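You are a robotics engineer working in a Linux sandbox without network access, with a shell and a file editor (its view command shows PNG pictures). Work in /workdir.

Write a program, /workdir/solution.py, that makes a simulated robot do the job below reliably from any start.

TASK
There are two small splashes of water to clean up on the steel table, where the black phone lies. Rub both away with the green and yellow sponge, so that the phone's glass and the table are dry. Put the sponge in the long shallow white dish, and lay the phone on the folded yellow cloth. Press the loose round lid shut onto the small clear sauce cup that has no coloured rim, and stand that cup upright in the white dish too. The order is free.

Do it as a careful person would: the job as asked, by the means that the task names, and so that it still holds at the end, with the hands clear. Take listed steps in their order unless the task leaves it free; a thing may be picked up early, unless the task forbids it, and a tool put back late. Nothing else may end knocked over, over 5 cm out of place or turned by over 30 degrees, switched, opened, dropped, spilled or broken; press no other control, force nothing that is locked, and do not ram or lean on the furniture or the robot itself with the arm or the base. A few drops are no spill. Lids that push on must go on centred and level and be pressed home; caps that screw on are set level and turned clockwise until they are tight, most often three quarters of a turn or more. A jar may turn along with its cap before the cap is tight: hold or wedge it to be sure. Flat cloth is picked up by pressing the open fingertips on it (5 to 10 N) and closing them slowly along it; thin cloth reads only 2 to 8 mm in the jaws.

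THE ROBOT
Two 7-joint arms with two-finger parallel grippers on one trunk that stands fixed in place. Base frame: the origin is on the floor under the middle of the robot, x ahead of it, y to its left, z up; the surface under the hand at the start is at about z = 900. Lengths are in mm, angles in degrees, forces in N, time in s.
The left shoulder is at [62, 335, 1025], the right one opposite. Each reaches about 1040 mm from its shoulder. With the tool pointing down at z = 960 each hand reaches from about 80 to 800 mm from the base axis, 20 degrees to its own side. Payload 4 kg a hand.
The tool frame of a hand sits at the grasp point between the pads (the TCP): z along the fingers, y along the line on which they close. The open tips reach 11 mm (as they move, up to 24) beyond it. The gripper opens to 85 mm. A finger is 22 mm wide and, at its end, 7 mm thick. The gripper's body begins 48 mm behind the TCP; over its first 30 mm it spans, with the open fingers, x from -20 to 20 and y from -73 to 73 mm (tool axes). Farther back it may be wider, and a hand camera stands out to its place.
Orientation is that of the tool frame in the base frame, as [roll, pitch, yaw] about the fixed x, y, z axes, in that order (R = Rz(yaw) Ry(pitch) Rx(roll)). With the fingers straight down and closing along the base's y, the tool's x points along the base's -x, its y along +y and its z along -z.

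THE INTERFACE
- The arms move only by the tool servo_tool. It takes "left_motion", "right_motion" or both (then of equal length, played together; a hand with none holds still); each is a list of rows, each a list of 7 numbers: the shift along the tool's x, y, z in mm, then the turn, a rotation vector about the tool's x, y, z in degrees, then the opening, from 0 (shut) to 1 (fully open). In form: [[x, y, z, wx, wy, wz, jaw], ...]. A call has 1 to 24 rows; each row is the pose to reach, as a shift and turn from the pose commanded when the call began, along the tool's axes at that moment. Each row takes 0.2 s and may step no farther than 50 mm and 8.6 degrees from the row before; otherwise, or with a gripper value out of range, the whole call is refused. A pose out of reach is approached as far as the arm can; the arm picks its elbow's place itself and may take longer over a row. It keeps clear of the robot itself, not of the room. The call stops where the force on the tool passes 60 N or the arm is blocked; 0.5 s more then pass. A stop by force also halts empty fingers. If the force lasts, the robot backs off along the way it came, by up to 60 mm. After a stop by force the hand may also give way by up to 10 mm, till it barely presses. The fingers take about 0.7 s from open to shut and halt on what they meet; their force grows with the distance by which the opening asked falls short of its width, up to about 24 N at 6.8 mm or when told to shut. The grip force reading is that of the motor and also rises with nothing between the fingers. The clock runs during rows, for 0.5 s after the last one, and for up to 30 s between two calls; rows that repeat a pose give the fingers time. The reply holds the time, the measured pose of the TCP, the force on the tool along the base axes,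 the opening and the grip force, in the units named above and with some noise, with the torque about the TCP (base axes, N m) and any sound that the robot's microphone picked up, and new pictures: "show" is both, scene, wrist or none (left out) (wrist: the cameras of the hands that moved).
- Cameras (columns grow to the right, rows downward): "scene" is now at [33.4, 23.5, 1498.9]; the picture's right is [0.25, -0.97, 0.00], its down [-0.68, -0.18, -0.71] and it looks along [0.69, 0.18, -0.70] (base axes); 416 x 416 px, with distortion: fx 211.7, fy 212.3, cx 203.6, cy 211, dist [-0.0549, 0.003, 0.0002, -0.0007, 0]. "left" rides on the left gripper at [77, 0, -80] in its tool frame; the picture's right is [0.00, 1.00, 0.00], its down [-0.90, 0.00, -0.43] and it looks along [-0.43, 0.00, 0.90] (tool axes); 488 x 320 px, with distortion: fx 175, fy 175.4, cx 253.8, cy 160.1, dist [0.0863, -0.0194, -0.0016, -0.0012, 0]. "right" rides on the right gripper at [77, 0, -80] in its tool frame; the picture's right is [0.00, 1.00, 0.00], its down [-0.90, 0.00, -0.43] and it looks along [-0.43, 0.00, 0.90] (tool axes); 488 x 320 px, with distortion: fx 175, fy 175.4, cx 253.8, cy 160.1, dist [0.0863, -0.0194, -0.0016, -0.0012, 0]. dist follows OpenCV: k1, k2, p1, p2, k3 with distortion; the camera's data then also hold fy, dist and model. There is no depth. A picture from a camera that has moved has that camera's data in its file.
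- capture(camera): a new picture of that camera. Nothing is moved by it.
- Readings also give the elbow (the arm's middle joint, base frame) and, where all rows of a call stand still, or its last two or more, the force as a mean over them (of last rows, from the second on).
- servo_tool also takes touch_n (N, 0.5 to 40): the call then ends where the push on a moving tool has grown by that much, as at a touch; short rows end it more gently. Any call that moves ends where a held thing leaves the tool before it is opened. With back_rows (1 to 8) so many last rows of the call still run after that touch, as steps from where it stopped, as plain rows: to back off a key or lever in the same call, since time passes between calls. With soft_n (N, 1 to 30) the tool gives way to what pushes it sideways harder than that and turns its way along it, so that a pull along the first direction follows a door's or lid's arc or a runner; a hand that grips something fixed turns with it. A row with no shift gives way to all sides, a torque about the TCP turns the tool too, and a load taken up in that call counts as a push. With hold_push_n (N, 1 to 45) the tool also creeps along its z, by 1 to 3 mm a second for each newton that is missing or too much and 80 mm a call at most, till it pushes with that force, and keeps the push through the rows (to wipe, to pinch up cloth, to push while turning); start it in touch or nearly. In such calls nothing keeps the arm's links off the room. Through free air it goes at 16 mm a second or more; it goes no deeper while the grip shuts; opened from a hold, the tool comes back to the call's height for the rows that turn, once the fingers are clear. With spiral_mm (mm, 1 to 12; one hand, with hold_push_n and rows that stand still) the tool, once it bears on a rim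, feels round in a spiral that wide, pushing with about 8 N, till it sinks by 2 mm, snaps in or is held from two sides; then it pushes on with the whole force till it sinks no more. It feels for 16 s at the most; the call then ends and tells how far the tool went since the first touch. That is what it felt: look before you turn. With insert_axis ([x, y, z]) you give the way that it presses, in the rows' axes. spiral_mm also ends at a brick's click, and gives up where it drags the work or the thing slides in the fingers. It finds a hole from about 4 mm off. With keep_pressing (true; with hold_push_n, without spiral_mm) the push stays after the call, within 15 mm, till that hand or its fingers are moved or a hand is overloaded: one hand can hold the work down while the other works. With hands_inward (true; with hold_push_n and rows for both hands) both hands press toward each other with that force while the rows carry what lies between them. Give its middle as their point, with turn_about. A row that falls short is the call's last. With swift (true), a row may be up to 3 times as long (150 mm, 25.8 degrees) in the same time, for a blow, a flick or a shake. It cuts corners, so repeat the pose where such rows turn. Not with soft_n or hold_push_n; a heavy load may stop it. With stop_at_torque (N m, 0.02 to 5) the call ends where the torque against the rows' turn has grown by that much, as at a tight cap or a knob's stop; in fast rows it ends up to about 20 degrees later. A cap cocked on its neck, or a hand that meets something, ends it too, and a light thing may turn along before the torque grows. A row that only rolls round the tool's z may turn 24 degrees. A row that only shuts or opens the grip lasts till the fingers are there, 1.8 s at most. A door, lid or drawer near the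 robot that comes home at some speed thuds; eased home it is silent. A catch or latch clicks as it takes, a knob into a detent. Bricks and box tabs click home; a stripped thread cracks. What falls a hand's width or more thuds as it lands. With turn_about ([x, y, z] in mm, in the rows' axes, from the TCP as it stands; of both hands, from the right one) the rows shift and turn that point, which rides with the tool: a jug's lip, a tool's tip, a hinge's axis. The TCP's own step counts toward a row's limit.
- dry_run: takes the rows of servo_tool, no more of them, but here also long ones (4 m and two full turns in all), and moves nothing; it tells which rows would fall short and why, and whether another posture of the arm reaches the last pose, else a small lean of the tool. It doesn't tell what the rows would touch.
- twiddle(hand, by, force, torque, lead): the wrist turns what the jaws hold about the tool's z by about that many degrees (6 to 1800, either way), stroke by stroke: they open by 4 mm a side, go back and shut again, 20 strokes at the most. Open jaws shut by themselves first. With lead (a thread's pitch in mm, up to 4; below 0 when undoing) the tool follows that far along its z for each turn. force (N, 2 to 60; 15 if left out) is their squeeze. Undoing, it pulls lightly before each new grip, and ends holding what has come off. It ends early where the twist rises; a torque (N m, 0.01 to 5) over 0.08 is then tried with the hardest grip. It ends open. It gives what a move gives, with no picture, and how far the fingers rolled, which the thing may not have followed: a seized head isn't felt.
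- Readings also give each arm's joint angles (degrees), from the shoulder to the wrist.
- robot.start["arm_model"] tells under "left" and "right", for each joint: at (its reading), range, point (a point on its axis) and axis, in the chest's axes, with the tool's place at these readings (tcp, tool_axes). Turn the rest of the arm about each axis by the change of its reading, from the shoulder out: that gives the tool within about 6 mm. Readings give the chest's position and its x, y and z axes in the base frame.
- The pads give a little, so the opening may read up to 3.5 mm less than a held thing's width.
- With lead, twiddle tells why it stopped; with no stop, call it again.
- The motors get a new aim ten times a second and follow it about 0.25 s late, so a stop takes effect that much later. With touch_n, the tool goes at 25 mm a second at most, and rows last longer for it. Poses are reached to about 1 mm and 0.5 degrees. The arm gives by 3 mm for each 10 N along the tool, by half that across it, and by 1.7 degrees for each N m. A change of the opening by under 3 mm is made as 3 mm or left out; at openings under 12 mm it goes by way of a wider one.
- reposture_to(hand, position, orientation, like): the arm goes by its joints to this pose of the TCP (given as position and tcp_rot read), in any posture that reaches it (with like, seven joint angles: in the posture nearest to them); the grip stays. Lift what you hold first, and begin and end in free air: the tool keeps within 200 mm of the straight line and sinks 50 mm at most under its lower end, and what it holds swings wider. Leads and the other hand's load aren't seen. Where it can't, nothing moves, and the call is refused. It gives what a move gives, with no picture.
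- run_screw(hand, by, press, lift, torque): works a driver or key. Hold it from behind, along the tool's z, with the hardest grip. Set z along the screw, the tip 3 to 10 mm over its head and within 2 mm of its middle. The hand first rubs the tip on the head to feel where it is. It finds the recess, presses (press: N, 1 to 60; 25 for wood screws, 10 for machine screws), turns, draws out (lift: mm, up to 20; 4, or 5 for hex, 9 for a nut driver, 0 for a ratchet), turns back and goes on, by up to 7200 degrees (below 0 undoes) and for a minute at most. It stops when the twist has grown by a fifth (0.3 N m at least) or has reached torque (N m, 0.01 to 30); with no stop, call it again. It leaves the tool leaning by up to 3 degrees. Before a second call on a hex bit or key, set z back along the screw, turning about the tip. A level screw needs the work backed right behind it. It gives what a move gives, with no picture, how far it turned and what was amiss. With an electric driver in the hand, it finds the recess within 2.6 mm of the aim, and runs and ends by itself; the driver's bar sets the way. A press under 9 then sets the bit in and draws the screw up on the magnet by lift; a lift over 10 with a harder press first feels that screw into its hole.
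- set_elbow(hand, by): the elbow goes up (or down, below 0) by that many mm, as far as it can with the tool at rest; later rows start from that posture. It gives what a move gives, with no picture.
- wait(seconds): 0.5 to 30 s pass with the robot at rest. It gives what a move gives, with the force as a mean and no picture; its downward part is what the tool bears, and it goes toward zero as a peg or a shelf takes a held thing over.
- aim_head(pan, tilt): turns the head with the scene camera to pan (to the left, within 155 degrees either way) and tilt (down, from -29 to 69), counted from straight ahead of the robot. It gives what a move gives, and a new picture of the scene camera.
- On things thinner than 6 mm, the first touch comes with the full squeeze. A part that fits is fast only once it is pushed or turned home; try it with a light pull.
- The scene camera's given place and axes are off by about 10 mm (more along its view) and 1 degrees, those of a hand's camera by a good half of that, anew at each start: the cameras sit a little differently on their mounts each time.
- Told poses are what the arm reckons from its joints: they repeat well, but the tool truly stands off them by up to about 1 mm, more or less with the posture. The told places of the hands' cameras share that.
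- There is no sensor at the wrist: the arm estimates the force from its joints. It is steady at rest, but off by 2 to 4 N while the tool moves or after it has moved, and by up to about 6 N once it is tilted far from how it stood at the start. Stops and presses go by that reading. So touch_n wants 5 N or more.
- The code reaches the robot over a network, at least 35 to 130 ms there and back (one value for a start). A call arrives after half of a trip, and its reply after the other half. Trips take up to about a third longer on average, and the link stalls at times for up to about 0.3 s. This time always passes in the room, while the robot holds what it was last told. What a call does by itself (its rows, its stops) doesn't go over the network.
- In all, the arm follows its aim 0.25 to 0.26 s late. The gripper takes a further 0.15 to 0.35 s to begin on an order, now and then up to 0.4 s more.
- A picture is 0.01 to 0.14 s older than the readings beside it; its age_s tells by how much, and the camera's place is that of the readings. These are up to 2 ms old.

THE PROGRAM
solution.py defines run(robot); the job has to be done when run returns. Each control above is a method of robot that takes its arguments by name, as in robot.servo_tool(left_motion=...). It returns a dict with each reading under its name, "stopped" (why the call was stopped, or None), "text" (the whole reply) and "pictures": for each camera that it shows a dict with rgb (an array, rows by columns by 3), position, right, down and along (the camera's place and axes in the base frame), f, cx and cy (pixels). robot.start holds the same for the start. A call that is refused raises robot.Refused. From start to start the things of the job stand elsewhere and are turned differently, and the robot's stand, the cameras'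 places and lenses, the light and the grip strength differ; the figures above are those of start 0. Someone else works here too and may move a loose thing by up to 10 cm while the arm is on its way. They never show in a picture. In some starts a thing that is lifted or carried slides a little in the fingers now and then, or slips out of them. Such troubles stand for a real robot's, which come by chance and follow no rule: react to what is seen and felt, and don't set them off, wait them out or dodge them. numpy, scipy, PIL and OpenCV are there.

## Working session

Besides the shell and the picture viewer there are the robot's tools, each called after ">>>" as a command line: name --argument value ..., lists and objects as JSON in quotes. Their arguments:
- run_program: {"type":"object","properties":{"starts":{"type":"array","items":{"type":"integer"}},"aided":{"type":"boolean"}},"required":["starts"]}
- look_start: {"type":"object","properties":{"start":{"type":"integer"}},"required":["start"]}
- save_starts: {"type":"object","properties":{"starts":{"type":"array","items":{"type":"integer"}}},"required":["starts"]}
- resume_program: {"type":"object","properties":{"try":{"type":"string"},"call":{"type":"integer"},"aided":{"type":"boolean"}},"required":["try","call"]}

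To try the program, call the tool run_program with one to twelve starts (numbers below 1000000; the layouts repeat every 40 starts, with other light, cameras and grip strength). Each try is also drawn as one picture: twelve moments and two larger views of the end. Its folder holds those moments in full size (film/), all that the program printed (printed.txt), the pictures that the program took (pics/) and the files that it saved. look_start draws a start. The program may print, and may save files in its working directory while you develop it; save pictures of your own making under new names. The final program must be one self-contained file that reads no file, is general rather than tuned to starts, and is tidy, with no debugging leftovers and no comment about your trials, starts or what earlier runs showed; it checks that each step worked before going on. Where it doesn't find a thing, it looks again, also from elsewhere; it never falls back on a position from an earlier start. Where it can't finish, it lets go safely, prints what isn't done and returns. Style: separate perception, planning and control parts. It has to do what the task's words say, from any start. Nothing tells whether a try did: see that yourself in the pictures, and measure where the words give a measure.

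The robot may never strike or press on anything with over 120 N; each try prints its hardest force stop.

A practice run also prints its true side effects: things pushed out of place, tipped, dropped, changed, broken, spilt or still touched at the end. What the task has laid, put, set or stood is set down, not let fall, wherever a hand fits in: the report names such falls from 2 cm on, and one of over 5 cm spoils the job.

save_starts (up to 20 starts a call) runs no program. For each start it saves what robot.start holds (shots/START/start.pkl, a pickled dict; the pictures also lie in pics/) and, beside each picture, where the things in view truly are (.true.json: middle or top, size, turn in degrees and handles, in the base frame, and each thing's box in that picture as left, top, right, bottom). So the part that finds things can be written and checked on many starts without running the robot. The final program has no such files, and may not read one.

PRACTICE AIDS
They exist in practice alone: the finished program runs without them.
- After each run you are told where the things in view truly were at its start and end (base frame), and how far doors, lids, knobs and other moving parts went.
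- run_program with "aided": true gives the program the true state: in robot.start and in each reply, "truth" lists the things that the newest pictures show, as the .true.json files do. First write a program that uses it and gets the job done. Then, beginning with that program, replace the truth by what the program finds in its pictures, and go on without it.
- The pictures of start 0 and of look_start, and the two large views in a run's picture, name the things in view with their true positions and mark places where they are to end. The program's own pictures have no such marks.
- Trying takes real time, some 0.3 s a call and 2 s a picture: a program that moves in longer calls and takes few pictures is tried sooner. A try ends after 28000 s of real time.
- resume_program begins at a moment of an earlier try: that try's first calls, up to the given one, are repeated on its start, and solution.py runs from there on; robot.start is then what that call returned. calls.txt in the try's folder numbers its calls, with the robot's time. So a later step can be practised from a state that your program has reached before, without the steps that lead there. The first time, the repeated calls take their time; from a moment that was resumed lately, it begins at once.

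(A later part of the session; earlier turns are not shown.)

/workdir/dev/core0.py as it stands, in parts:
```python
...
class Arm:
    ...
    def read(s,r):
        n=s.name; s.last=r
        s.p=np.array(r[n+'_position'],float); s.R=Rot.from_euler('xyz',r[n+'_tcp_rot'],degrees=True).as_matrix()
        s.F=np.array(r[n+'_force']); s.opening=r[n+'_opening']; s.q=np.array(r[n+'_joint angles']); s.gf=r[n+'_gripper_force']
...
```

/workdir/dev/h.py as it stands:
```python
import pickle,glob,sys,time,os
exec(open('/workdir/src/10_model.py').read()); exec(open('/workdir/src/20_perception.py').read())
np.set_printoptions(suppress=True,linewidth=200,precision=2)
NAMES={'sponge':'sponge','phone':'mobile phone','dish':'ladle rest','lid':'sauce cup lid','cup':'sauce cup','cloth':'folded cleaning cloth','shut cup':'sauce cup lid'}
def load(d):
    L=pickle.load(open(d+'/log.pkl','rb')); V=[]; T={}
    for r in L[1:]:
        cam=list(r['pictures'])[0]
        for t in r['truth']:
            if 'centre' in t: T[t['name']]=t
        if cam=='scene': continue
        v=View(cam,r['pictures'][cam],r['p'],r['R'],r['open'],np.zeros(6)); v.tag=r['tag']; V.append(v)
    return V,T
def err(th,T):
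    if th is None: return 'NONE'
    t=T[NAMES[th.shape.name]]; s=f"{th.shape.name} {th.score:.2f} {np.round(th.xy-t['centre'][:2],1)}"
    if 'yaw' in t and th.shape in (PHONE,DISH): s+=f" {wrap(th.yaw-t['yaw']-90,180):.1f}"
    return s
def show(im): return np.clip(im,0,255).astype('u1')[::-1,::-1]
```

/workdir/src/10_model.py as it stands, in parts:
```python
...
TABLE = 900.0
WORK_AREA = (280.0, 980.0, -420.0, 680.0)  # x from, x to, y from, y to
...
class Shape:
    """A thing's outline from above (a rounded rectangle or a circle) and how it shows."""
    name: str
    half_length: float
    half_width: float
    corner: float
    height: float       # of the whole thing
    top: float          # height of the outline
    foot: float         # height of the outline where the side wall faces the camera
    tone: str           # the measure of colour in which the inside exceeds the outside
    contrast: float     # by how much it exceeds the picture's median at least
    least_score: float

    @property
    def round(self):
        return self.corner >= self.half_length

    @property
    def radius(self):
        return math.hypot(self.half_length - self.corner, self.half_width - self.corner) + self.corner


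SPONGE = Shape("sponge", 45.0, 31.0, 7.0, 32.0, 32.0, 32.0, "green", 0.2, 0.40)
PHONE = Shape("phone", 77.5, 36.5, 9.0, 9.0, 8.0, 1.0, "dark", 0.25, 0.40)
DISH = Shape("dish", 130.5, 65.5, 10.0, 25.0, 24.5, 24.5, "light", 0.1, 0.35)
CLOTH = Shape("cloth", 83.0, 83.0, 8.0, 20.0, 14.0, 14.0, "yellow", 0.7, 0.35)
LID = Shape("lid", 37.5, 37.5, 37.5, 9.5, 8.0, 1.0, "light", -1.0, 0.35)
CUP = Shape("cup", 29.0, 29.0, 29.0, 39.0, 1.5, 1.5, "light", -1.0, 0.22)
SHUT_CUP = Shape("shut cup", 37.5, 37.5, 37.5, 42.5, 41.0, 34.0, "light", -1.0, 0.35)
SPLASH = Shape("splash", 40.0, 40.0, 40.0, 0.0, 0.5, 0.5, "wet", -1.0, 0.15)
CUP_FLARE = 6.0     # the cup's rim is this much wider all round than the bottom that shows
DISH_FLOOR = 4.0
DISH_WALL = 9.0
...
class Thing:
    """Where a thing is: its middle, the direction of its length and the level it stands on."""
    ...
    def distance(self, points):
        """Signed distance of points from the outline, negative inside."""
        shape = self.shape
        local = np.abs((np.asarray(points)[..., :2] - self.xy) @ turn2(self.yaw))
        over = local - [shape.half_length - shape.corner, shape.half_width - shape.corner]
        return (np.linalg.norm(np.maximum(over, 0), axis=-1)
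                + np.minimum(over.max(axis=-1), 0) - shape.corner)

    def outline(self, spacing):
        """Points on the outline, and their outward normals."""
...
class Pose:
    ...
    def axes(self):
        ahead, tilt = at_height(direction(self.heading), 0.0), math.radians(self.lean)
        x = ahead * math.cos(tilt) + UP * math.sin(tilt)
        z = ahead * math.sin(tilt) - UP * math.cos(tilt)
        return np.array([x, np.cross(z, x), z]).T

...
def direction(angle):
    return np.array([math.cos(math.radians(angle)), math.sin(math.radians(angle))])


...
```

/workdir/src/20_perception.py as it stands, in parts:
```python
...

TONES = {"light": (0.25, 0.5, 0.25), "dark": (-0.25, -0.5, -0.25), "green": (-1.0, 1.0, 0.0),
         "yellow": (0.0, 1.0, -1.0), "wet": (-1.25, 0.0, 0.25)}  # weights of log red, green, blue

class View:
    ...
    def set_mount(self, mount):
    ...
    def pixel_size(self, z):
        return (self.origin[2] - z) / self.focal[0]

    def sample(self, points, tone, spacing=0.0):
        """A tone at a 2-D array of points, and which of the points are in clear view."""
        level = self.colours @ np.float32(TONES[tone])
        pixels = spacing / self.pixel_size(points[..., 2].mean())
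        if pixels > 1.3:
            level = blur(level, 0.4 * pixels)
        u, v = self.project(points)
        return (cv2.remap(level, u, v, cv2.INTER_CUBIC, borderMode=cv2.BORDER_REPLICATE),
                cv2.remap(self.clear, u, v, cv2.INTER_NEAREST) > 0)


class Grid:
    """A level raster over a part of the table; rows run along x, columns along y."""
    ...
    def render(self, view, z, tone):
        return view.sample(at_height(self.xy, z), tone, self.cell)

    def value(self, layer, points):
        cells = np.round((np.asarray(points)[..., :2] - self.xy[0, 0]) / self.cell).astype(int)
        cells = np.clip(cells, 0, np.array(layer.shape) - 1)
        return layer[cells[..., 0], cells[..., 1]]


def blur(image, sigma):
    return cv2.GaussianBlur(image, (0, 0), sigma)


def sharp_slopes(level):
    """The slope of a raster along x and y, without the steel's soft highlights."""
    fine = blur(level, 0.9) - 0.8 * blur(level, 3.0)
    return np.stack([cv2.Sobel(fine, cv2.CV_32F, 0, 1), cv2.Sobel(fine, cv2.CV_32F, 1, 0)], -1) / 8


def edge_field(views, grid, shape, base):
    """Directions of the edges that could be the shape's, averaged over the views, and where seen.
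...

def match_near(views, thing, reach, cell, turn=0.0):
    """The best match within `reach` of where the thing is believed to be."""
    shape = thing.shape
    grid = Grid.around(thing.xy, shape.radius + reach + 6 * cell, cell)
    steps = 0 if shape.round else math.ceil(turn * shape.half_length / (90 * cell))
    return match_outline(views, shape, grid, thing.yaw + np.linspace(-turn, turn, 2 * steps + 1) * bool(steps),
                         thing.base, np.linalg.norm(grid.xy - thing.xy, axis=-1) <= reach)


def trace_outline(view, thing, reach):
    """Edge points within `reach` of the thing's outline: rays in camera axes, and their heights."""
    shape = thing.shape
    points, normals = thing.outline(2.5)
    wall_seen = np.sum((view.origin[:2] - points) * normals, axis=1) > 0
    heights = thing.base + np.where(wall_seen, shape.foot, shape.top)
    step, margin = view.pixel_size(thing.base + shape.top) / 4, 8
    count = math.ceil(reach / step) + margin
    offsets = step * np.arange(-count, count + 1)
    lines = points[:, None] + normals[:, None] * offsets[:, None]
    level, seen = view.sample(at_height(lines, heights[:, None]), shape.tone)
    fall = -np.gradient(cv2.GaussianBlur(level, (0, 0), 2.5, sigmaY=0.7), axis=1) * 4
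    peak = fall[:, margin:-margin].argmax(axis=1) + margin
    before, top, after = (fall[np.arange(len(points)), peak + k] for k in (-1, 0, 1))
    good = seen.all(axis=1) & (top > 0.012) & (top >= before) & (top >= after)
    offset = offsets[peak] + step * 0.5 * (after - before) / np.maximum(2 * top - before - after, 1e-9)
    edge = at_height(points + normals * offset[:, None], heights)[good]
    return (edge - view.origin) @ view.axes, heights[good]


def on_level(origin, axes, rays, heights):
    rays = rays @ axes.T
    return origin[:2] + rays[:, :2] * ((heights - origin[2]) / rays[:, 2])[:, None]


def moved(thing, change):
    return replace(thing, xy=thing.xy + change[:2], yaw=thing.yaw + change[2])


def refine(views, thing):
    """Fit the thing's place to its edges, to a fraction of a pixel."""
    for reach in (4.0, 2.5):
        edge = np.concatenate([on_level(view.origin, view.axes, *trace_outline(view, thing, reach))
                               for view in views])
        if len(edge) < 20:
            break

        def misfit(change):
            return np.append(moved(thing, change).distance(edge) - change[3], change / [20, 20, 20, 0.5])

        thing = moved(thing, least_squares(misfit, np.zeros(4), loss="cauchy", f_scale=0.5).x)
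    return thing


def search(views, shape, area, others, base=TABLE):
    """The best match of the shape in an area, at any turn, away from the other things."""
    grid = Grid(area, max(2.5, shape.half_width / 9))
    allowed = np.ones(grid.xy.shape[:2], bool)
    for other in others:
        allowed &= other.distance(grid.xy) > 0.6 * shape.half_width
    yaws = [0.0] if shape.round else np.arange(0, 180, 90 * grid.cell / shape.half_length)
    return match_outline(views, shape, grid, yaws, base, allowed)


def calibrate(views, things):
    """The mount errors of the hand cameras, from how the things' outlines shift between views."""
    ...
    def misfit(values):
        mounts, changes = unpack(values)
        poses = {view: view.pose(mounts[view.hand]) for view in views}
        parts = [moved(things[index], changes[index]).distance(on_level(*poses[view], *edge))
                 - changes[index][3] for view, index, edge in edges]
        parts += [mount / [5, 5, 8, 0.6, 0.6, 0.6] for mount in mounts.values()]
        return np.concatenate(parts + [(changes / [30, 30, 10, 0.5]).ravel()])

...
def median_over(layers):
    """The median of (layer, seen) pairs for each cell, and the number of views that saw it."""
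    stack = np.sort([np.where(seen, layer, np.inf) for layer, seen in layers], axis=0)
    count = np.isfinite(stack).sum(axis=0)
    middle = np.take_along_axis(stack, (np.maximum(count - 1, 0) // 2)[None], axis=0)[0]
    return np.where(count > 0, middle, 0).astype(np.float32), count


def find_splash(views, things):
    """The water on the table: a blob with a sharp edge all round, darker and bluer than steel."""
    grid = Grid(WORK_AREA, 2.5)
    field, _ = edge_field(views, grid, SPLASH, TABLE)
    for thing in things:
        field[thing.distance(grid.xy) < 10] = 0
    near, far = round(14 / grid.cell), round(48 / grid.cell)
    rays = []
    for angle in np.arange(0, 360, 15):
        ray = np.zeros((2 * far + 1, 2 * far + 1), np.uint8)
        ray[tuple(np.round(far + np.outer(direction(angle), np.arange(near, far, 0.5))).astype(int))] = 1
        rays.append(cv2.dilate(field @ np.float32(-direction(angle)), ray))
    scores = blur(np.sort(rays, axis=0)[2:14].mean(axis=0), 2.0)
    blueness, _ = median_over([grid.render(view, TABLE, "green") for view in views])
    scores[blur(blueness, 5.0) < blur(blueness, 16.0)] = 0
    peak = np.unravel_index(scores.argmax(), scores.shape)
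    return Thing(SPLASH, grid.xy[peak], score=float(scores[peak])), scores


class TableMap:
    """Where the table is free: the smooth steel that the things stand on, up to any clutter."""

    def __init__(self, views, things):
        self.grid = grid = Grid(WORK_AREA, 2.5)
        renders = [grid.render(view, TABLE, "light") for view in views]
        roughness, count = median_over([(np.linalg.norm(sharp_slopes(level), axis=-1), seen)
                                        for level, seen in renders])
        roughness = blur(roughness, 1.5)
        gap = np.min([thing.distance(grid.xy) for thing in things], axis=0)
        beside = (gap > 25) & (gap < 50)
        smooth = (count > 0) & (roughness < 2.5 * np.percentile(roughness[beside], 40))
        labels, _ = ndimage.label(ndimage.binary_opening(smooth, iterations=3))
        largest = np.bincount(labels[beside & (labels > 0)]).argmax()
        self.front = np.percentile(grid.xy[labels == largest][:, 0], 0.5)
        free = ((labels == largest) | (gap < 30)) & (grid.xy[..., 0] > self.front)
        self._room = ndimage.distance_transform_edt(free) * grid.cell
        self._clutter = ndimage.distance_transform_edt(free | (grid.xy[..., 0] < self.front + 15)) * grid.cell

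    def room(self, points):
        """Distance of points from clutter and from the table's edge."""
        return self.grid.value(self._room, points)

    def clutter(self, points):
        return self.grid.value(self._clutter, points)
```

View /workdir/dev/v.png

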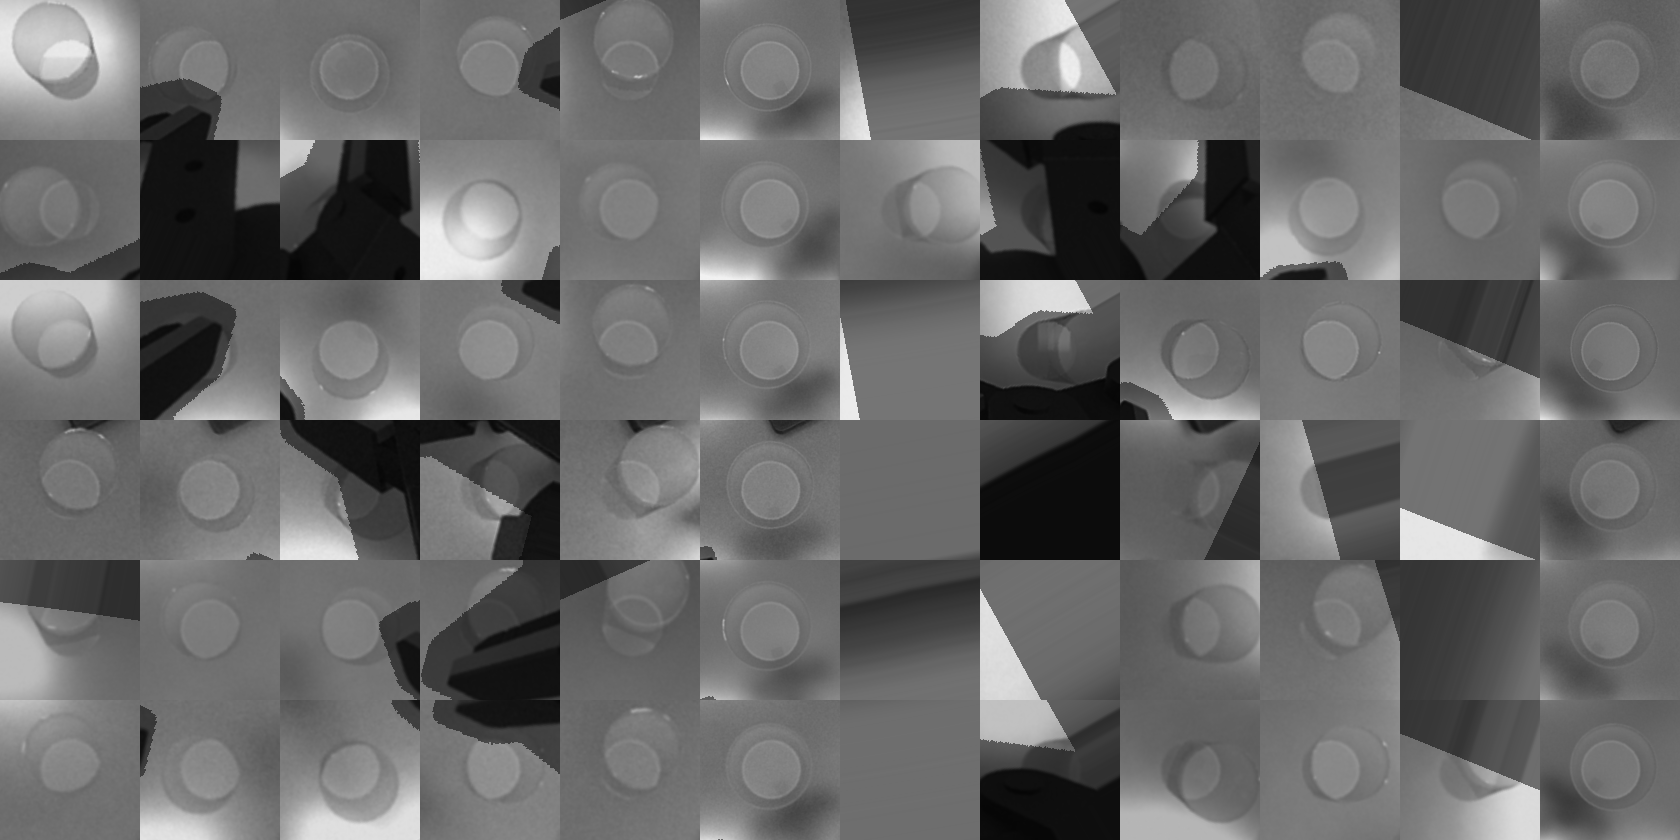

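```bash
cd /workdir; python - <<'E'
import re
p='src/10_model.py'; s=open(p).read()
s=s.replace('''    least_score: float

''','''    least_score: float
    flare: float = 0.0  # how far the outline on the camera's side lies outside the rest

''')
s=s.replace('''CUP = Shape("cup", 29.0, 29.0, 29.0, 39.0, 1.5, 1.5, "light", -1.0, 0.22)''','''CUP = Shape("cup", 29.0, 29.0, 29.0, 39.0, 1.5, 38.5, "light", -1.0, 0.22, flare=5.5)''')
s=s.replace('''CUP_FLARE = 6.0     # the cup's rim is this much wider all round than the bottom that shows
''','')
s=s.replace('24.5, 24.5, "light", 0.1','24.5, 24.5, "cream", 0.15')
open(p,'w').write(s)
p='src/20_perception.py'; s=open(p).read()
s=s.replace('''TONES = {"light": (0.25, 0.5, 0.25), "dark": (-0.25, -0.5, -0.25), "green": (-1.0, 1.0, 0.0),
         "yellow": (0.0, 1.0, -1.0), "wet": (-1.25, 0.0, 0.25)}  # weights of log red, green, blue''',
'''TONES = {  # weights of the logarithms of red, green and blue
    "light": (0.25, 0.5, 0.25), "dark": (-0.25, -0.5, -0.25), "cream": (1.5, 0.5, -1.0),
    "green": (-1.0, 1.0, 0.0), "yellow": (0.0, 1.0, -1.0), "wet": (-1.25, 0.0, 0.25)}''')
s=s.replace('''    """Edge points within `reach` of the thing's outline: rays in camera axes, and their heights."""
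    shape = thing.shape
    points, normals = thing.outline(2.5)
    wall_seen = np.sum((view.origin[:2] - points) * normals, axis=1) > 0
    heights = thing.base + np.where(wall_seen, shape.foot, shape.top)
''','''    """Edge points near the thing's outline: their rays in camera axes, heights and flares."""
    shape = thing.shape
    points, normals = thing.outline(2.5)
    slant = np.sum((view.origin[:2] - points) * normals, axis=1) / (view.origin[2] - thing.base)
    wall_seen = slant > shape.flare / shape.height
    heights, flares = thing.base + np.where(wall_seen, shape.foot, shape.top), wall_seen * shape.flare
    points = points + normals * flares[:, None]
''')
s=s.replace('''    return (edge - view.origin) @ view.axes, heights[good]


def on_level(origin, axes, rays, heights):
    rays = rays @ axes.T
    return origin[:2] + rays[:, :2] * ((heights - origin[2]) / rays[:, 2])[:, None]


def moved(thing, change):
    return replace(thing, xy=thing.xy + change[:2], yaw=thing.yaw + change[2])
''','''    return (edge - view.origin) @ view.axes, heights[good], flares[good]


def moved(thing, change):
    return replace(thing, xy=thing.xy + change[:2], yaw=thing.yaw + change[2])


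def edge_misfit(thing, change, origin, axes, edge):
    """How far traced edge points lie outside the outline, once that is shifted, turned and grown."""
    rays, heights, flares = edge
    rays = rays @ axes.T
    points = origin[:2] + rays[:, :2] * ((heights - origin[2]) / rays[:, 2])[:, None]
    return moved(thing, change).distance(points) - flares - change[3]
''')
s=s.replace('''        edge = np.concatenate([on_level(view.origin, view.axes, *trace_outline(view, thing, reach))
                               for view in views])
        if len(edge) < 20:
            break

        def misfit(change):
            return np.append(moved(thing, change).distance(edge) - change[3], change / [20, 20, 20, 0.5])
''','''        edges = [(view.origin, view.axes, trace_outline(view, thing, reach)) for view in views]

        def misfit(change):
            return np.concatenate([edge_misfit(thing, change, *edge) for edge in edges]
                                  + [change / [5, 5, 5, 0.5]])
''')
s=s.replace('''        parts = [moved(things[index], changes[index]).distance(on_level(*poses[view], *edge))
                 - changes[index][3] for view, index, edge in edges]
''','''        parts = [edge_misfit(things[index], changes[index], *poses[view], edge)
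                 for view, index, edge in edges]
''')
s=s.replace('''def search(views, shape, area, others, base=TABLE):
    """The best match of the shape in an area, at any turn, away from the other things."""
    grid = Grid(area, max(2.5, shape.half_width / 9))
    allowed = np.ones(grid.xy.shape[:2], bool)
''','''def search(views, shape, area, others, table=None, base=TABLE):
    """The best match of the shape in an area, at any turn, away from the other things."""
    grid = Grid(area, max(2.5, shape.half_width / 9))
    allowed = table.covers(grid.xy) if table else np.ones(grid.xy.shape[:2], bool)
''')
i=s.index('def find_splash')
s=s[:i]+'''class TableMap:
    """Where the table is free: the smooth steel that the things stand on, up to any clutter."""

    def __init__(self, views, things):
        self.grid = grid = Grid(WORK_AREA, 2.5)
        renders = [grid.render(view, TABLE, "light") for view in views]
        roughness, count = median_over([(np.linalg.norm(sharp_slopes(level), axis=-1), seen)
                                        for level, seen in renders])
        roughness = blur(roughness, 1.5)
        gap = np.min([thing.distance(grid.xy) for thing in things], axis=0)
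        beside = (gap > 25) & (gap < 50)
        smooth = (count > 1) & (roughness < 2.5 * np.percentile(roughness[beside], 40))
        labels, _ = ndimage.label(ndimage.binary_opening(smooth, iterations=4))
        self.free = labels == np.bincount(labels[beside & (labels > 0)]).argmax()
        first_rows = self.free.argmax(axis=0)[self.free.any(axis=0)]
        self.front = grid.xy[0, 0, 0] + grid.cell * np.percentile(first_rows, 25)
        self.add(things)
        self._covered = self._depth(self._depth(~self.free) < 60) > 75

    def _depth(self, mask):
        return ndimage.distance_transform_edt(mask) * self.grid.cell

    def add(self, things):
        """Count the places of these things as table."""
        on_table = self.grid.xy[..., 0] > self.front
        for thing in things:
            self.free |= thing.distance(self.grid.xy) < 35
        self.free &= on_table
        self._room, self._clutter = self._depth(self.free), self._depth(self.free | ~on_table)

    def covers(self, points):
        """Whether points lie on the table, in the open or under some small thing."""
        return self.grid.value(self._covered, points)

    def room(self, points):
        """Distance of points from clutter and from the table's edge."""
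        return self.grid.value(self._room, points)

    def clutter(self, points):
        return self.grid.value(self._clutter, points)


def find_splash(views, things, table):
    """The water on the table: a blob with a sharp edge all round, darker and bluer than steel."""
    grid = Grid(WORK_AREA, 2.5)
    field, _ = edge_field(views, grid, SPLASH, TABLE)
    for thing in things:
        field[thing.distance(grid.xy) < 10] = 0
    near, far = round(14 / grid.cell), round(48 / grid.cell)
    rays = []
    for angle in np.arange(0, 360, 15):
        ray = np.zeros((2 * far + 1, 2 * far + 1), np.uint8)
        ray[tuple(np.round(far + np.outer(direction(angle), np.arange(near, far, 0.5))).astype(int))] = 1
        rays.append(cv2.dilate(field @ np.float32(-direction(angle)), ray))
    scores = blur(np.sort(rays, axis=0)[2:14].mean(axis=0), 2.0)
    blueness, _ = median_over([grid.render(view, TABLE, "green") for view in views])
    scores *= np.clip((blur(blueness, 5.0) - blur(blueness, 16.0)) / 0.01, 0, 1) * table.covers(grid.xy)
    peak = np.unravel_index(scores.argmax(), scores.shape)
    return Thing(SPLASH, grid.xy[peak], score=float(scores[peak])), scores


'''
s=s.replace('''    if True''','')
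s=s.replace('''        pixels = spacing / self.pixel_size(points[..., 2].mean())''','''        pixels = spacing / self.pixel_size(points[..., 2].mean())''')
open(p,'w').write(s)
E
cd dev; cat > t1.py <<'E'
from h import *
ims=[]
for d in sorted(glob.glob('../runs/009_*')):
    V,T=load(d); S=[v for v in V if v.tag=='survey']; t0=time.time()
    th=[]
    for s in (CLOTH,SPONGE,PHONE,DISH): th.append(search(S,s,WORK_AREA,th))
    print(d,'coarse',*[err(t,T) for t in th],'second dish',round(search(S,DISH,WORK_AREA,th).score,2),sep=' | ')
    t1=time.time(); M=calibrate(S,th[1:]); t2=time.time()
    for v in V: v.set_mount(M[v.hand])
    print('  ',M)
    th=[refine(S,match_near(S,t,20,2.5,4)) for t in th]
    tm=TableMap(S,th)
    for s in (LID,CUP): th.append(refine(S,search(S,s,WORK_AREA,th,tm)))
    M=calibrate(S,th[1:])
    for v in V: v.set_mount(M[v.hand])
    print('  ',M)
    th=[refine(S,t) for t in th]
    print('   fine',*[err(t,T) for t in th],sep=' | ')
    sp,sc=find_splash(S,th,tm); G=Grid(WORK_AREA,2.5)
    print('   splash',sp.xy,round(sp.score,2),'second',sc[np.linalg.norm(G.xy-sp.xy,axis=-1)>60].max().round(2),'rel lid',sp.xy-T['sauce cup lid']['centre'][:2], 'next lid/cup',[round(search(S,s,WORK_AREA,th,tm).score,2) for s in (LID,CUP)],'front',tm.front)
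    tm.add(th+[sp])
    ims.append(np.vstack([show(sc*500+tm._covered*40),show(tm._room*3+(tm._room>0)*60)]))
    o=[]
    for t in th:
        for v in V:
            if v.tag==NAMES[t.shape.name]: o.append(err(refine([v],match_near([v],t,20,2.0,4)),T))
    print('   close',*o,sep=' | ')
    print('   t',round(t1-t0,1),round(t2-t1,1),round(time.time()-t2,1))
cv2.imwrite('v.png',np.vstack([np.hstack(ims[:3]),np.hstack(ims[3:])]))
E
python t1.py
```

```text
../runs/009_start0 | coarse | cloth 0.86 [-11.2  -3.2] | sponge 0.71 [-2.3  0.2] | phone 0.73 [-6.2  7.3] -0.7 | dish 0.62 [-6.  -3.2] -1.6 | second dish | 0.34
   {'left': array([-4.81, -0.25, -3.96, -0.07, -0.36,  0.35]), 'right': array([ 3.52, -3.63,  0.48,  0.29,  0.31, -0.07])}
   {'left': array([-5.3 , -0.61, -4.12, -0.11, -0.32,  0.32]), 'right': array([ 3.96, -3.38,  0.75,  0.36,  0.25, -0.07])}
   fine | cloth 0.50 [-4.4 -2.8] | sponge 0.83 [-0.6  0.6] | phone 0.71 [-0.5  1. ] -0.3 | dish 0.78 [-0.5  0.8] -0.4 | lid 0.71 [0.6 0.4] | cup 0.40 [304.7  63. ]
   splash [ 280. -420.] nan second nan rel lid [-550. -400.] next lid/cup [0.35, 0.33] front 450.0
   close | sponge 0.86 [-0.9  0.2] | phone 0.92 [0.1 0.2] -0.4 | dish 0.85 [0.4 1.4] -0.4 | lid 0.86 [-0.4  0.3] | cup 0.00 [285.7  58. ] | cup 0.00 [285.7  58. ]
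   t 5.4 5.4 11.1
../runs/009_start1 | coarse | cloth 0.81 [-3.4 -3.2] | sponge 0.51 [ 1.9 -1.7] | phone 0.45 [1.8 9.2] -2.5 | dish 0.55 [-0.2 -5.6] -2.3 | second dish | 0.27
   {'left': array([ 0.09,  6.55, -5.56,  0.54, -1.22,  0.47]), 'right': array([  4.75,   3.69, -11.58,  -0.7 ,   0.14,   0.41])}
   {'left': array([-0.08,  6.32, -5.52,  0.46, -1.15,  0.47]), 'right': array([  5.14,   4.96, -10.56,  -0.48,   0.11,   0.49])}
   fine | cloth 0.44 [-1.  -3.6] | sponge 0.82 [1.2 0.4] | phone 0.75 [ 0.5 -1.3] 0.0 | dish 0.65 [ 0.4 -0.1] -0.3 | lid 0.67 [ 1.4 -1. ] | cup 0.41 [ 1.  -0.4]
   splash [ 280. -420.] nan second nan rel lid [-450. -400.] next lid/cup [0.4, 0.29] front 357.5
   close | sponge 0.85 [ 0.8 -0.3] | phone 0.92 [ 0.4 -0.8] -0.3 | dish 0.82 [-0.3  1.5] -0.1 | lid 0.83 [ 0.6 -0.3] | cup 0.74 [ 1.2 -0.1] | cup 0.72 [0.8 0. ]
   t 5.4 5.0 10.2
../runs/009_start13 | coarse | cloth 0.90 [ 1.9 -3.2] | sponge 0.50 [2.2 0.7] | phone 0.66 [0.4 1.1] -2.5 | dish 0.56 [-0.6  5.4] -1.7 | second dish | 0.31
   {'left': array([-4.17, -0.11,  5.85,  0.41, -0.23,  0.65]), 'right': array([-2.88,  5.86,  1.9 ,  0.27,  0.21, -0.34])}
   {'left': array([-4.53, -3.74,  7.14, -0.26, -0.24,  0.66]), 'right': array([-2.55,  5.77,  1.83,  0.3 ,  0.2 , -0.37])}
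   fine | cloth 0.50 [-3.8 -1.9] | sponge 0.81 [-0.2  0.4] | phone 0.69 [0.2 1. ] -0.1 | dish 0.76 [-1.   0.1] 0.3 | lid 0.75 [0.3 0.3] | cup 0.31 [-0.2  0.5]
   splash [ 280. -420.] nan second nan rel lid [-500. -400.] next lid/cup [0.34, 0.32] front 402.5
   close | sponge 0.86 [-0.4 -1.2] | phone 0.92 [-0.4  0.8] -0.0 | dish 0.91 [-1.2 -0.2] 0.3 | lid 0.85 [-0.8  0.6] | cup 0.71 [-0.5  0.4] | cup 0.77 [-0.7 -0.9]
   t 5.6 5.3 11.1
../runs/009_start3 | coarse | cloth 0.85 [-7.3  0.7] | sponge 0.53 [-1.3  5.3] | phone 0.40 [0.4 2.4] 2.3 | dish 0.41 [-0.8  5.2] 0.3 | second dish | 0.32
   {'left': array([-3.86, -2.3 , -4.58,  0.97,  0.31, -0.04]), 'right': array([-1.48,  3.02, -2.57, -0.71,  0.44,  0.28])}
   {'left': array([-4.37, -2.76, -4.2 ,  0.87,  0.39, -0.06]), 'right': array([-0.83,  2.8 , -1.97, -0.72,  0.32,  0.23])}
   fine | cloth 0.47 [-3.1 -3.2] | sponge 0.81 [ 0.5 -0. ] | phone 0.73 [-0.1 -0.6] -0.0 | dish 0.63 [-0.9 -0.6] -0.1 | lid 0.82 [-0.  -0.7] | cup 0.30 [83.2 38.8]
   splash [ 280. -420.] nan second nan rel lid [-500. -350.] next lid/cup [0.33, 0.29] front 397.5
   close | sponge 0.85 [-0.9 -1. ] | phone 0.92 [-0.8 -1.3] -0.1 | dish 0.90 [-1.3 -1. ] 0.1 | lid 0.86 [-1.2 -0.6] | cup 0.33 [97.8 46.3] | cup 0.17 [68.3 32. ]
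   t 5.4 5.4 10.9
../runs/009_start4 | coarse | cloth 0.82 [7.2 0.7] | sponge 0.61 [-0.4  6.6] | phone 0.50 [3.2 2.4] -2.5 | dish 0.44 [ 2.7 10.4] 0.4 | second dish | 0.28
   {'left': array([ 4.15,  3.83,  0.07,  0.54, -0.02, -0.39]), 'right': array([ 7.07,  2.64,  8.86, -0.39,  0.11, -0.36])}
   {'left': array([ 3.25,  3.86,  0.42,  0.56,  0.1 , -0.41]), 'right': array([ 6.21,  3.4 ,  9.32, -0.16,  0.32, -0.49])}
   fine | cloth 0.45 [-2.1 -2.9] | sponge 0.83 [ 0.6 -0.2] | phone 0.74 [ 0.5 -1.3] -0.5 | dish 0.71 [0.4 0. ] 0.4 | lid 0.71 [ 2.6 -1.5] | cup 0.34 [261.5  80.4]
   splash [ 280. -420.] nan second nan rel lid [-550. -350.] next lid/cup [0.31, 0.32] front 450.0
   close | sponge 0.84 [ 0.3 -0.8] | phone 0.92 [-0.4 -0.5] -0.3 | dish 0.91 [-0.4 -0.7] 0.4 | lid 0.83 [-0.5 -0.8] | cup 0.00 [242.5  75.4] | cup 0.01 [258.5  99.4]
   t 5.4 5.5 12.9
../runs/009_start8 | coarse | cloth 0.72 [-7.3  0.7] | sponge 0.61 [-2.1  3. ] | phone 0.49 [-7.7  6.5] 2.3 | dish 0.47 [-5.2 -3.7] 2.5 | second dish | 0.27
   {'left': array([ 0.65, -5.91, -4.2 , -0.53, -0.07,  0.31]), 'right': array([  5.47,  -4.8 , -20.89,  -0.19,  -0.48,   0.1 ])}
   {'left': array([ 0.28, -5.  , -4.13, -0.44, -0.02,  0.21]), 'right': array([  5.98,  -4.48, -20.68,  -0.11,  -0.52,   0.1 ])}
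   fine | cloth 0.43 [-2.3  1.7] | sponge 0.82 [ 0.9 -1. ] | phone 0.80 [ 0.5 -1.6] 0.1 | dish 0.74 [ 0.7 -0.4] 0.0 | lid 0.78 [ 1.  -1.3] | cup 0.30 [ 269.1 -115.8]
   splash [ 280. -420.] nan second nan rel lid [-500. -350.] next lid/cup [0.3, 0.27] front 402.5
   close | sponge 0.85 [ 1.7 -0.6] | phone 0.92 [ 0.9 -1.6] -0.2 | dish 0.90 [ 0.7 -0.9] -0.1 | lid 0.85 [ 1.1 -1.6] | cup 0.00 [ 266.1 -132.8] | cup 0.00 [ 250.1 -120.8]
   t 7.3 9.7 16.3
numpy/_core/_methods.py:134: RuntimeWarning: overflow encountered in reduce
  ret = umr_sum(arr, axis, dtype, out, keepdims, where=where)
<string>:307: RuntimeWarning: invalid value encountered in multiply
/workdir/dev/h.py:19: RuntimeWarning: invalid value encountered in cast
  def show(im): return np.clip(im,0,255).astype('u1')[::-1,::-1]
```

View /workdir/dev/v.png

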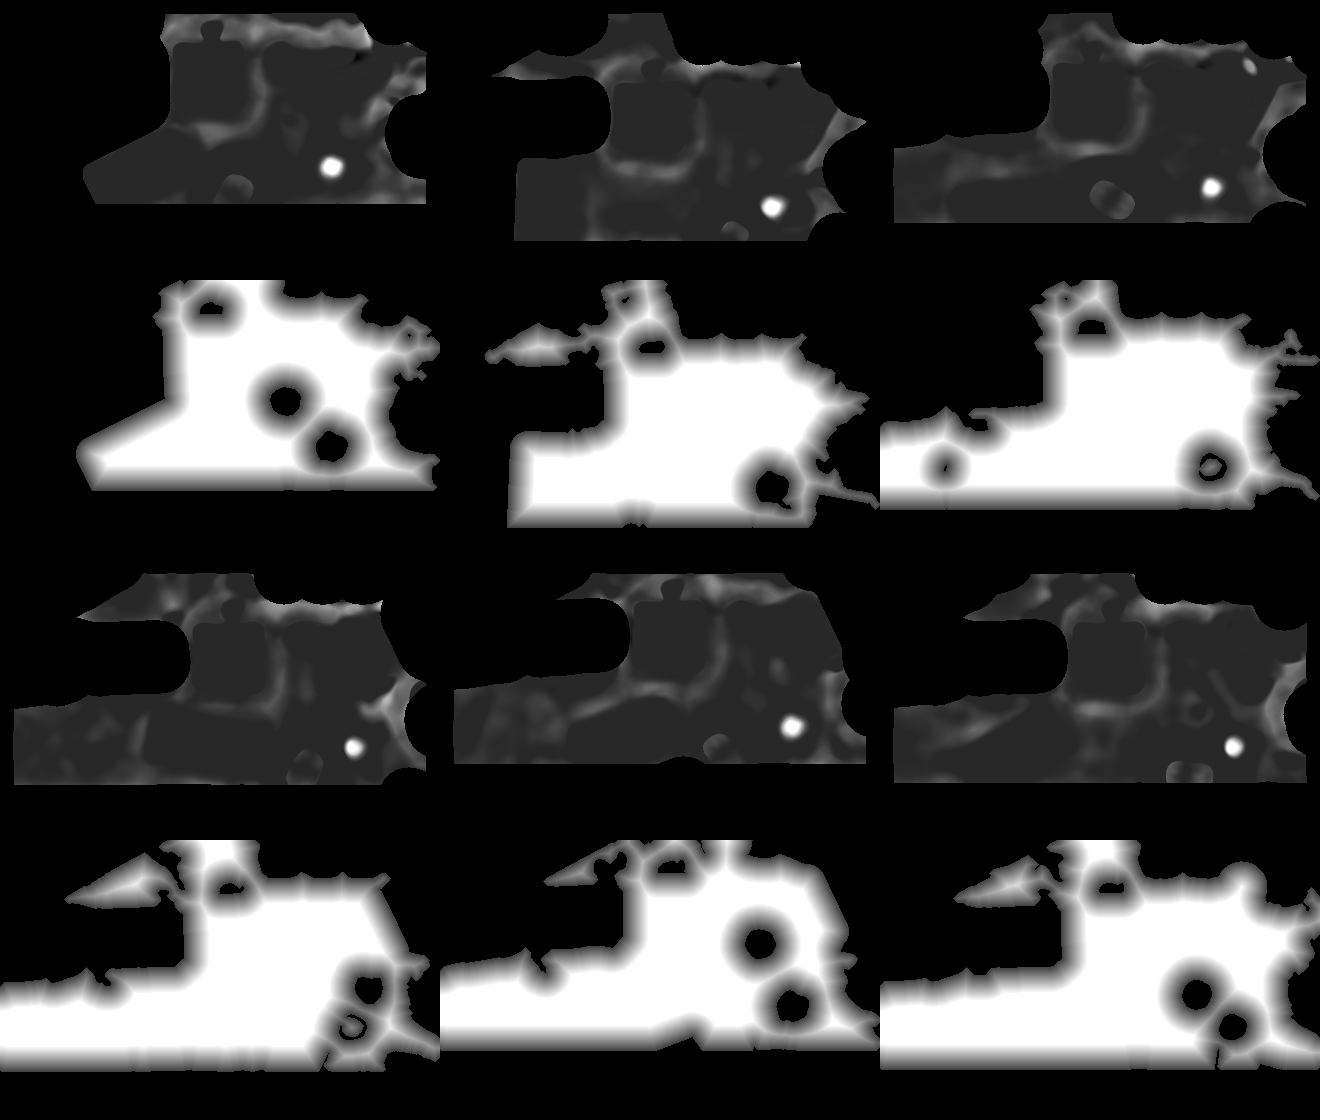

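```bash
cd /workdir; python - <<'E'
p='src/20_perception.py'; s=open(p).read()
i=s.index('def sharp_slopes'); j=s.index('def match_near')
s=s[:i]+'''def slopes(image):
    return np.stack([cv2.Sobel(image, cv2.CV_32F, 0, 1), cv2.Sobel(image, cv2.CV_32F, 1, 0)], -1) / 8


def sharp_slopes(level):
    """The slope of a raster along x and y, without the steel's soft highlights."""
    fine = slopes(blur(level, 0.9))
    sharp = fine - 0.8 * slopes(blur(level, 3.0))
    agreement = np.sum(fine * sharp, axis=-1) / (np.sum(sharp * sharp, axis=-1) + 1e-9)
    return sharp * np.clip(agreement, 0, 1)[..., None]


def wall_seen(view, shape, base, points, normals):
    """Whether the camera looks at the side wall of a thing from outside, at these outline points."""
    slant = np.sum((view.origin[:2] - points) * normals, axis=-1) / (view.origin[2] - base)
    return slant > shape.flare / max(shape.height, 1.0)


def edge_fields(views, grid, shape, base):
    """Inward directions of the edges that could be the shape's, at its top and at its foot.

    They are averaged over the views, in which reflections move and so fade.  The third result
    tells which cells were seen at all.
    """
    fields = np.zeros((2,) + grid.xy.shape, np.float32)
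    count = np.zeros(grid.xy.shape[:2], np.float32)
    for view in views:
        for at_foot, height in enumerate((shape.top, shape.foot)):
            if not at_foot or shape.foot != shape.top:
                level, seen = grid.render(view, base + height, shape.tone)
                slope = sharp_slopes(level)
                size = np.linalg.norm(slope, axis=-1, keepdims=True) + 1e-9
                facing = wall_seen(view, shape, base, grid.xy, -slope / size)
                coloured = cv2.dilate(level, np.ones((5, 5), np.uint8)) > shape.contrast
            fields[at_foot] += slope / (size + 0.012) * (seen & coloured & (facing == at_foot))[..., None]
            count += seen / 2
    fields /= np.maximum(count, min(3, (len(views) + 1) // 2))[..., None]
    return fields[0], fields[1], np.minimum(count, 1)


def match_outline(views, shape, grid, yaws, base, allowed):
    """The allowed place on the grid where the shape's outline is best borne out by the views."""
    top, foot, seen = edge_fields(views, grid, shape, base)
    fields = [(top, 0.0), (foot, shape.flare)] if shape.flare else [(top + foot, 0.0)]
    half = math.ceil((shape.radius + shape.flare) / grid.cell) + 1

    def mean_along(layer, points, weights):
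        kernel = np.zeros((2 * half + 1, 2 * half + 1), np.float32)
        np.add.at(kernel, tuple(np.round(points / grid.cell).astype(int).T + half), weights / len(points))
        return cv2.filter2D(layer, -1, kernel, borderType=cv2.BORDER_CONSTANT)

    best = None
    for yaw in yaws:
        points, normals = Thing(shape, np.zeros(2), yaw).outline(grid.cell / 2)
        scores = sum(mean_along(field[..., axis], points + flare * normals, -normals[:, axis])
                     for field, flare in fields for axis in (0, 1))
        scores = np.where(allowed, scores / np.maximum(mean_along(seen, points, 1.0), 0.7), -1)
        peak = np.unravel_index(scores.argmax(), scores.shape)
        if best is None or scores[peak] > best.score:
            best = Thing(shape, grid.xy[peak], float(yaw), base, float(scores[peak]))
    return best


'''+s[j:]
s=s.replace('''    slant = np.sum((view.origin[:2] - points) * normals, axis=1) / (view.origin[2] - thing.base)
    wall_seen = slant > shape.flare / shape.height
    heights, flares = thing.base + np.where(wall_seen, shape.foot, shape.top), wall_seen * shape.flare
''','''    facing = wall_seen(view, shape, thing.base, points, normals)
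    heights, flares = thing.base + np.where(facing, shape.foot, shape.top), facing * shape.flare
''')
s=s.replace('''    field, _ = edge_field(views, grid, SPLASH, TABLE)
''','''    field = sum(edge_fields(views, grid, SPLASH, TABLE)[:2])
''')
s=s.replace("np.float32(-direction(angle)), ray))","np.float32(-direction(angle)), ray, borderValue=0))")
open(p,'w').write(s)
E
cd dev; python t1.py 2>&1 | grep -v "^   {"
```

```text
../runs/009_start0 | coarse | cloth 0.86 [-11.2  -3.2] | sponge 0.73 [-5.8  0.2] | phone 0.83 [-6.2  3.2] -0.7 | dish 0.63 [-6.  -3.2] -1.6 | second dish | 0.35
   fine | cloth 0.50 [-4.6 -3.4] | sponge 0.83 [-0.4  0.5] | phone 0.80 [-0.6  0.8] -0.3 | dish 0.78 [-0.5  0.4] -0.3 | lid 0.72 [0.6 0.1] | cup 0.33 [-0.2  0.6]
   splash [ 562.5 -155. ] 0.56 second 0.4 rel lid [-267.5 -135. ] next lid/cup [0.34, 0.31] front 447.5
   close | sponge 0.86 [-1.  -0.3] | phone 0.92 [-0.2 -0.1] -0.4 | dish 0.86 [-0.2  0.8] -0.4 | lid 0.86 [-0.7 -0.1] | cup 0.68 [-0.5  0.1] | cup 0.69 [ 0.4 -0.2]
   t 8.8 8.1 22.0
../runs/009_start1 | coarse | cloth 0.82 [-3.4 -3.2] | sponge 0.54 [ 1.9 -1.7] | phone 0.56 [1.8 5.2] 2.3 | dish 0.55 [-0.2 -5.6] -2.3 | second dish | 0.27
   fine | cloth 0.44 [-1.  -3.5] | sponge 0.83 [1.3 0.4] | phone 0.79 [ 0.6 -1.3] -0.0 | dish 0.65 [ 0.5 -0. ] -0.3 | lid 0.67 [ 1.5 -1. ] | cup 0.30 [ 1.1 -0.4]
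   splash [ 460. -155.] 0.5 second 0.24 rel lid [-270. -135.] next lid/cup [0.38, 0.25] front 350.0
   close | sponge 0.85 [ 0.9 -0.1] | phone 0.92 [ 0.6 -0.6] -0.3 | dish 0.82 [-0.3  1.5] -0.1 | lid 0.83 [ 0.7 -0.2] | cup 0.69 [1.2 0.1] | cup 0.70 [0.7 0.1]
   t 8.7 8.2 19.4
../runs/009_start13 | coarse | cloth 0.90 [ 1.9 -3.2] | sponge 0.59 [2.2 0.7] | phone 0.73 [ 0.4 -2.9] 2.3 | dish 0.59 [-0.6  5.4] -1.7 | second dish | 0.28
   fine | cloth 0.48 [-3.6 -1.8] | sponge 0.82 [-0.2  0.4] | phone 0.74 [0.1 1. ] -0.2 | dish 0.78 [-1.   0.1] 0.3 | lid 0.70 [0.3 0.3] | cup 0.28 [  67.5 -114.4]
   splash [ 512.5 -150. ] 0.48 second 0.23 rel lid [-267.5 -130. ] next lid/cup [0.35, 0.27] front 397.5
   close | sponge 0.86 [-0.4 -1.3] | phone 0.92 [-0.5  0.7] -0.0 | dish 0.92 [-1.4 -0.3] 0.3 | lid 0.85 [-0.9  0.5] | cup 0.24 [  74.  -113.3] | cup 0.19 [  58.6 -116.9]
   t 9.2 9.6 22.5
../runs/009_start3 | coarse | cloth 0.86 [-7.3  0.7] | sponge 0.58 [-1.3  5.3] | phone 0.45 [4.5 2.4] 2.3 | dish 0.42 [-0.8  5.2] 0.3 | second dish | 0.28
   fine | cloth 0.47 [-3.1 -3.2] | sponge 0.80 [ 0.5 -0. ] | phone 0.71 [-0.1 -0.6] -0.0 | dish 0.63 [-0.9 -0.6] -0.1 | lid 0.82 [ 0.  -0.7] | cup 0.31 [-195.3  116.6]
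   splash [ 510.  -202.5] 0.46 second 0.25 rel lid [-270.  -132.5] next lid/cup [0.34, 0.29] front 395.0
   close | sponge 0.84 [-0.8 -0.9] | phone 0.92 [-0.7 -1.3] -0.1 | dish 0.90 [-1.2 -1. ] 0.1 | lid 0.86 [-1.1 -0.6] | cup 0.00 [-178.3  109.6] | cup 0.00 [-184.3  103.6]
   t 8.7 7.8 22.7
../runs/009_start4 | coarse | cloth 0.82 [7.2 0.7] | sponge 0.66 [-0.4  6.6] | phone 0.67 [3.2 2.4] -2.5 | dish 0.47 [ 2.7 10.4] 0.4 | second dish | 0.26
   fine | cloth 0.46 [-2.5 -2.8] | sponge 0.84 [ 0.7 -0. ] | phone 0.77 [ 0.7 -0.6] -0.2 | dish 0.71 [0.2 0.2] 0.4 | lid 0.77 [ 2.4 -0.8] | cup 0.31 [ 0.6 -0.4]
   splash [ 565. -205.] 0.49 second 0.41 rel lid [-265. -135.] next lid/cup [0.3, 0.28] front 447.5
   close | sponge 0.85 [ 1.1 -0.4] | phone 0.92 [ 0.4 -0.6] -0.2 | dish 0.91 [-0.5 -0.5] 0.4 | lid 0.83 [ 0.3 -0.7] | cup 0.66 [ 0.4 -0.4] | cup 0.68 [0.2 0.1]
   t 8.4 9.8 16.0
../runs/009_start8 | coarse | cloth 0.72 [-7.3  0.7] | sponge 0.62 [-2.1  3. ] | phone 0.58 [-7.7  6.5] 2.3 | dish 0.50 [-5.2 -3.7] 2.5 | second dish | 0.28
   fine | cloth 0.45 [-2.3  1.4] | sponge 0.82 [ 0.9 -1. ] | phone 0.77 [ 0.4 -1.6] 0.2 | dish 0.73 [ 0.7 -0.4] 0.0 | lid 0.78 [ 0.9 -1.4] | cup 0.26 [ 97.8 -94.5]
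   splash [ 512.5 -200. ] 0.49 second 0.24 rel lid [-267.5 -130. ] next lid/cup [0.36, 0.28] front 397.5
   close | sponge 0.86 [ 1.6 -0.8] | phone 0.91 [ 0.7 -1.7] -0.2 | dish 0.90 [ 0.7 -0.9] -0.1 | lid 0.85 [ 1.  -1.6] | cup 0.22 [ 99.8 -93.9] | cup 0.15 [ 85.6 -98. ]
   t 7.4 7.8 21.9
```

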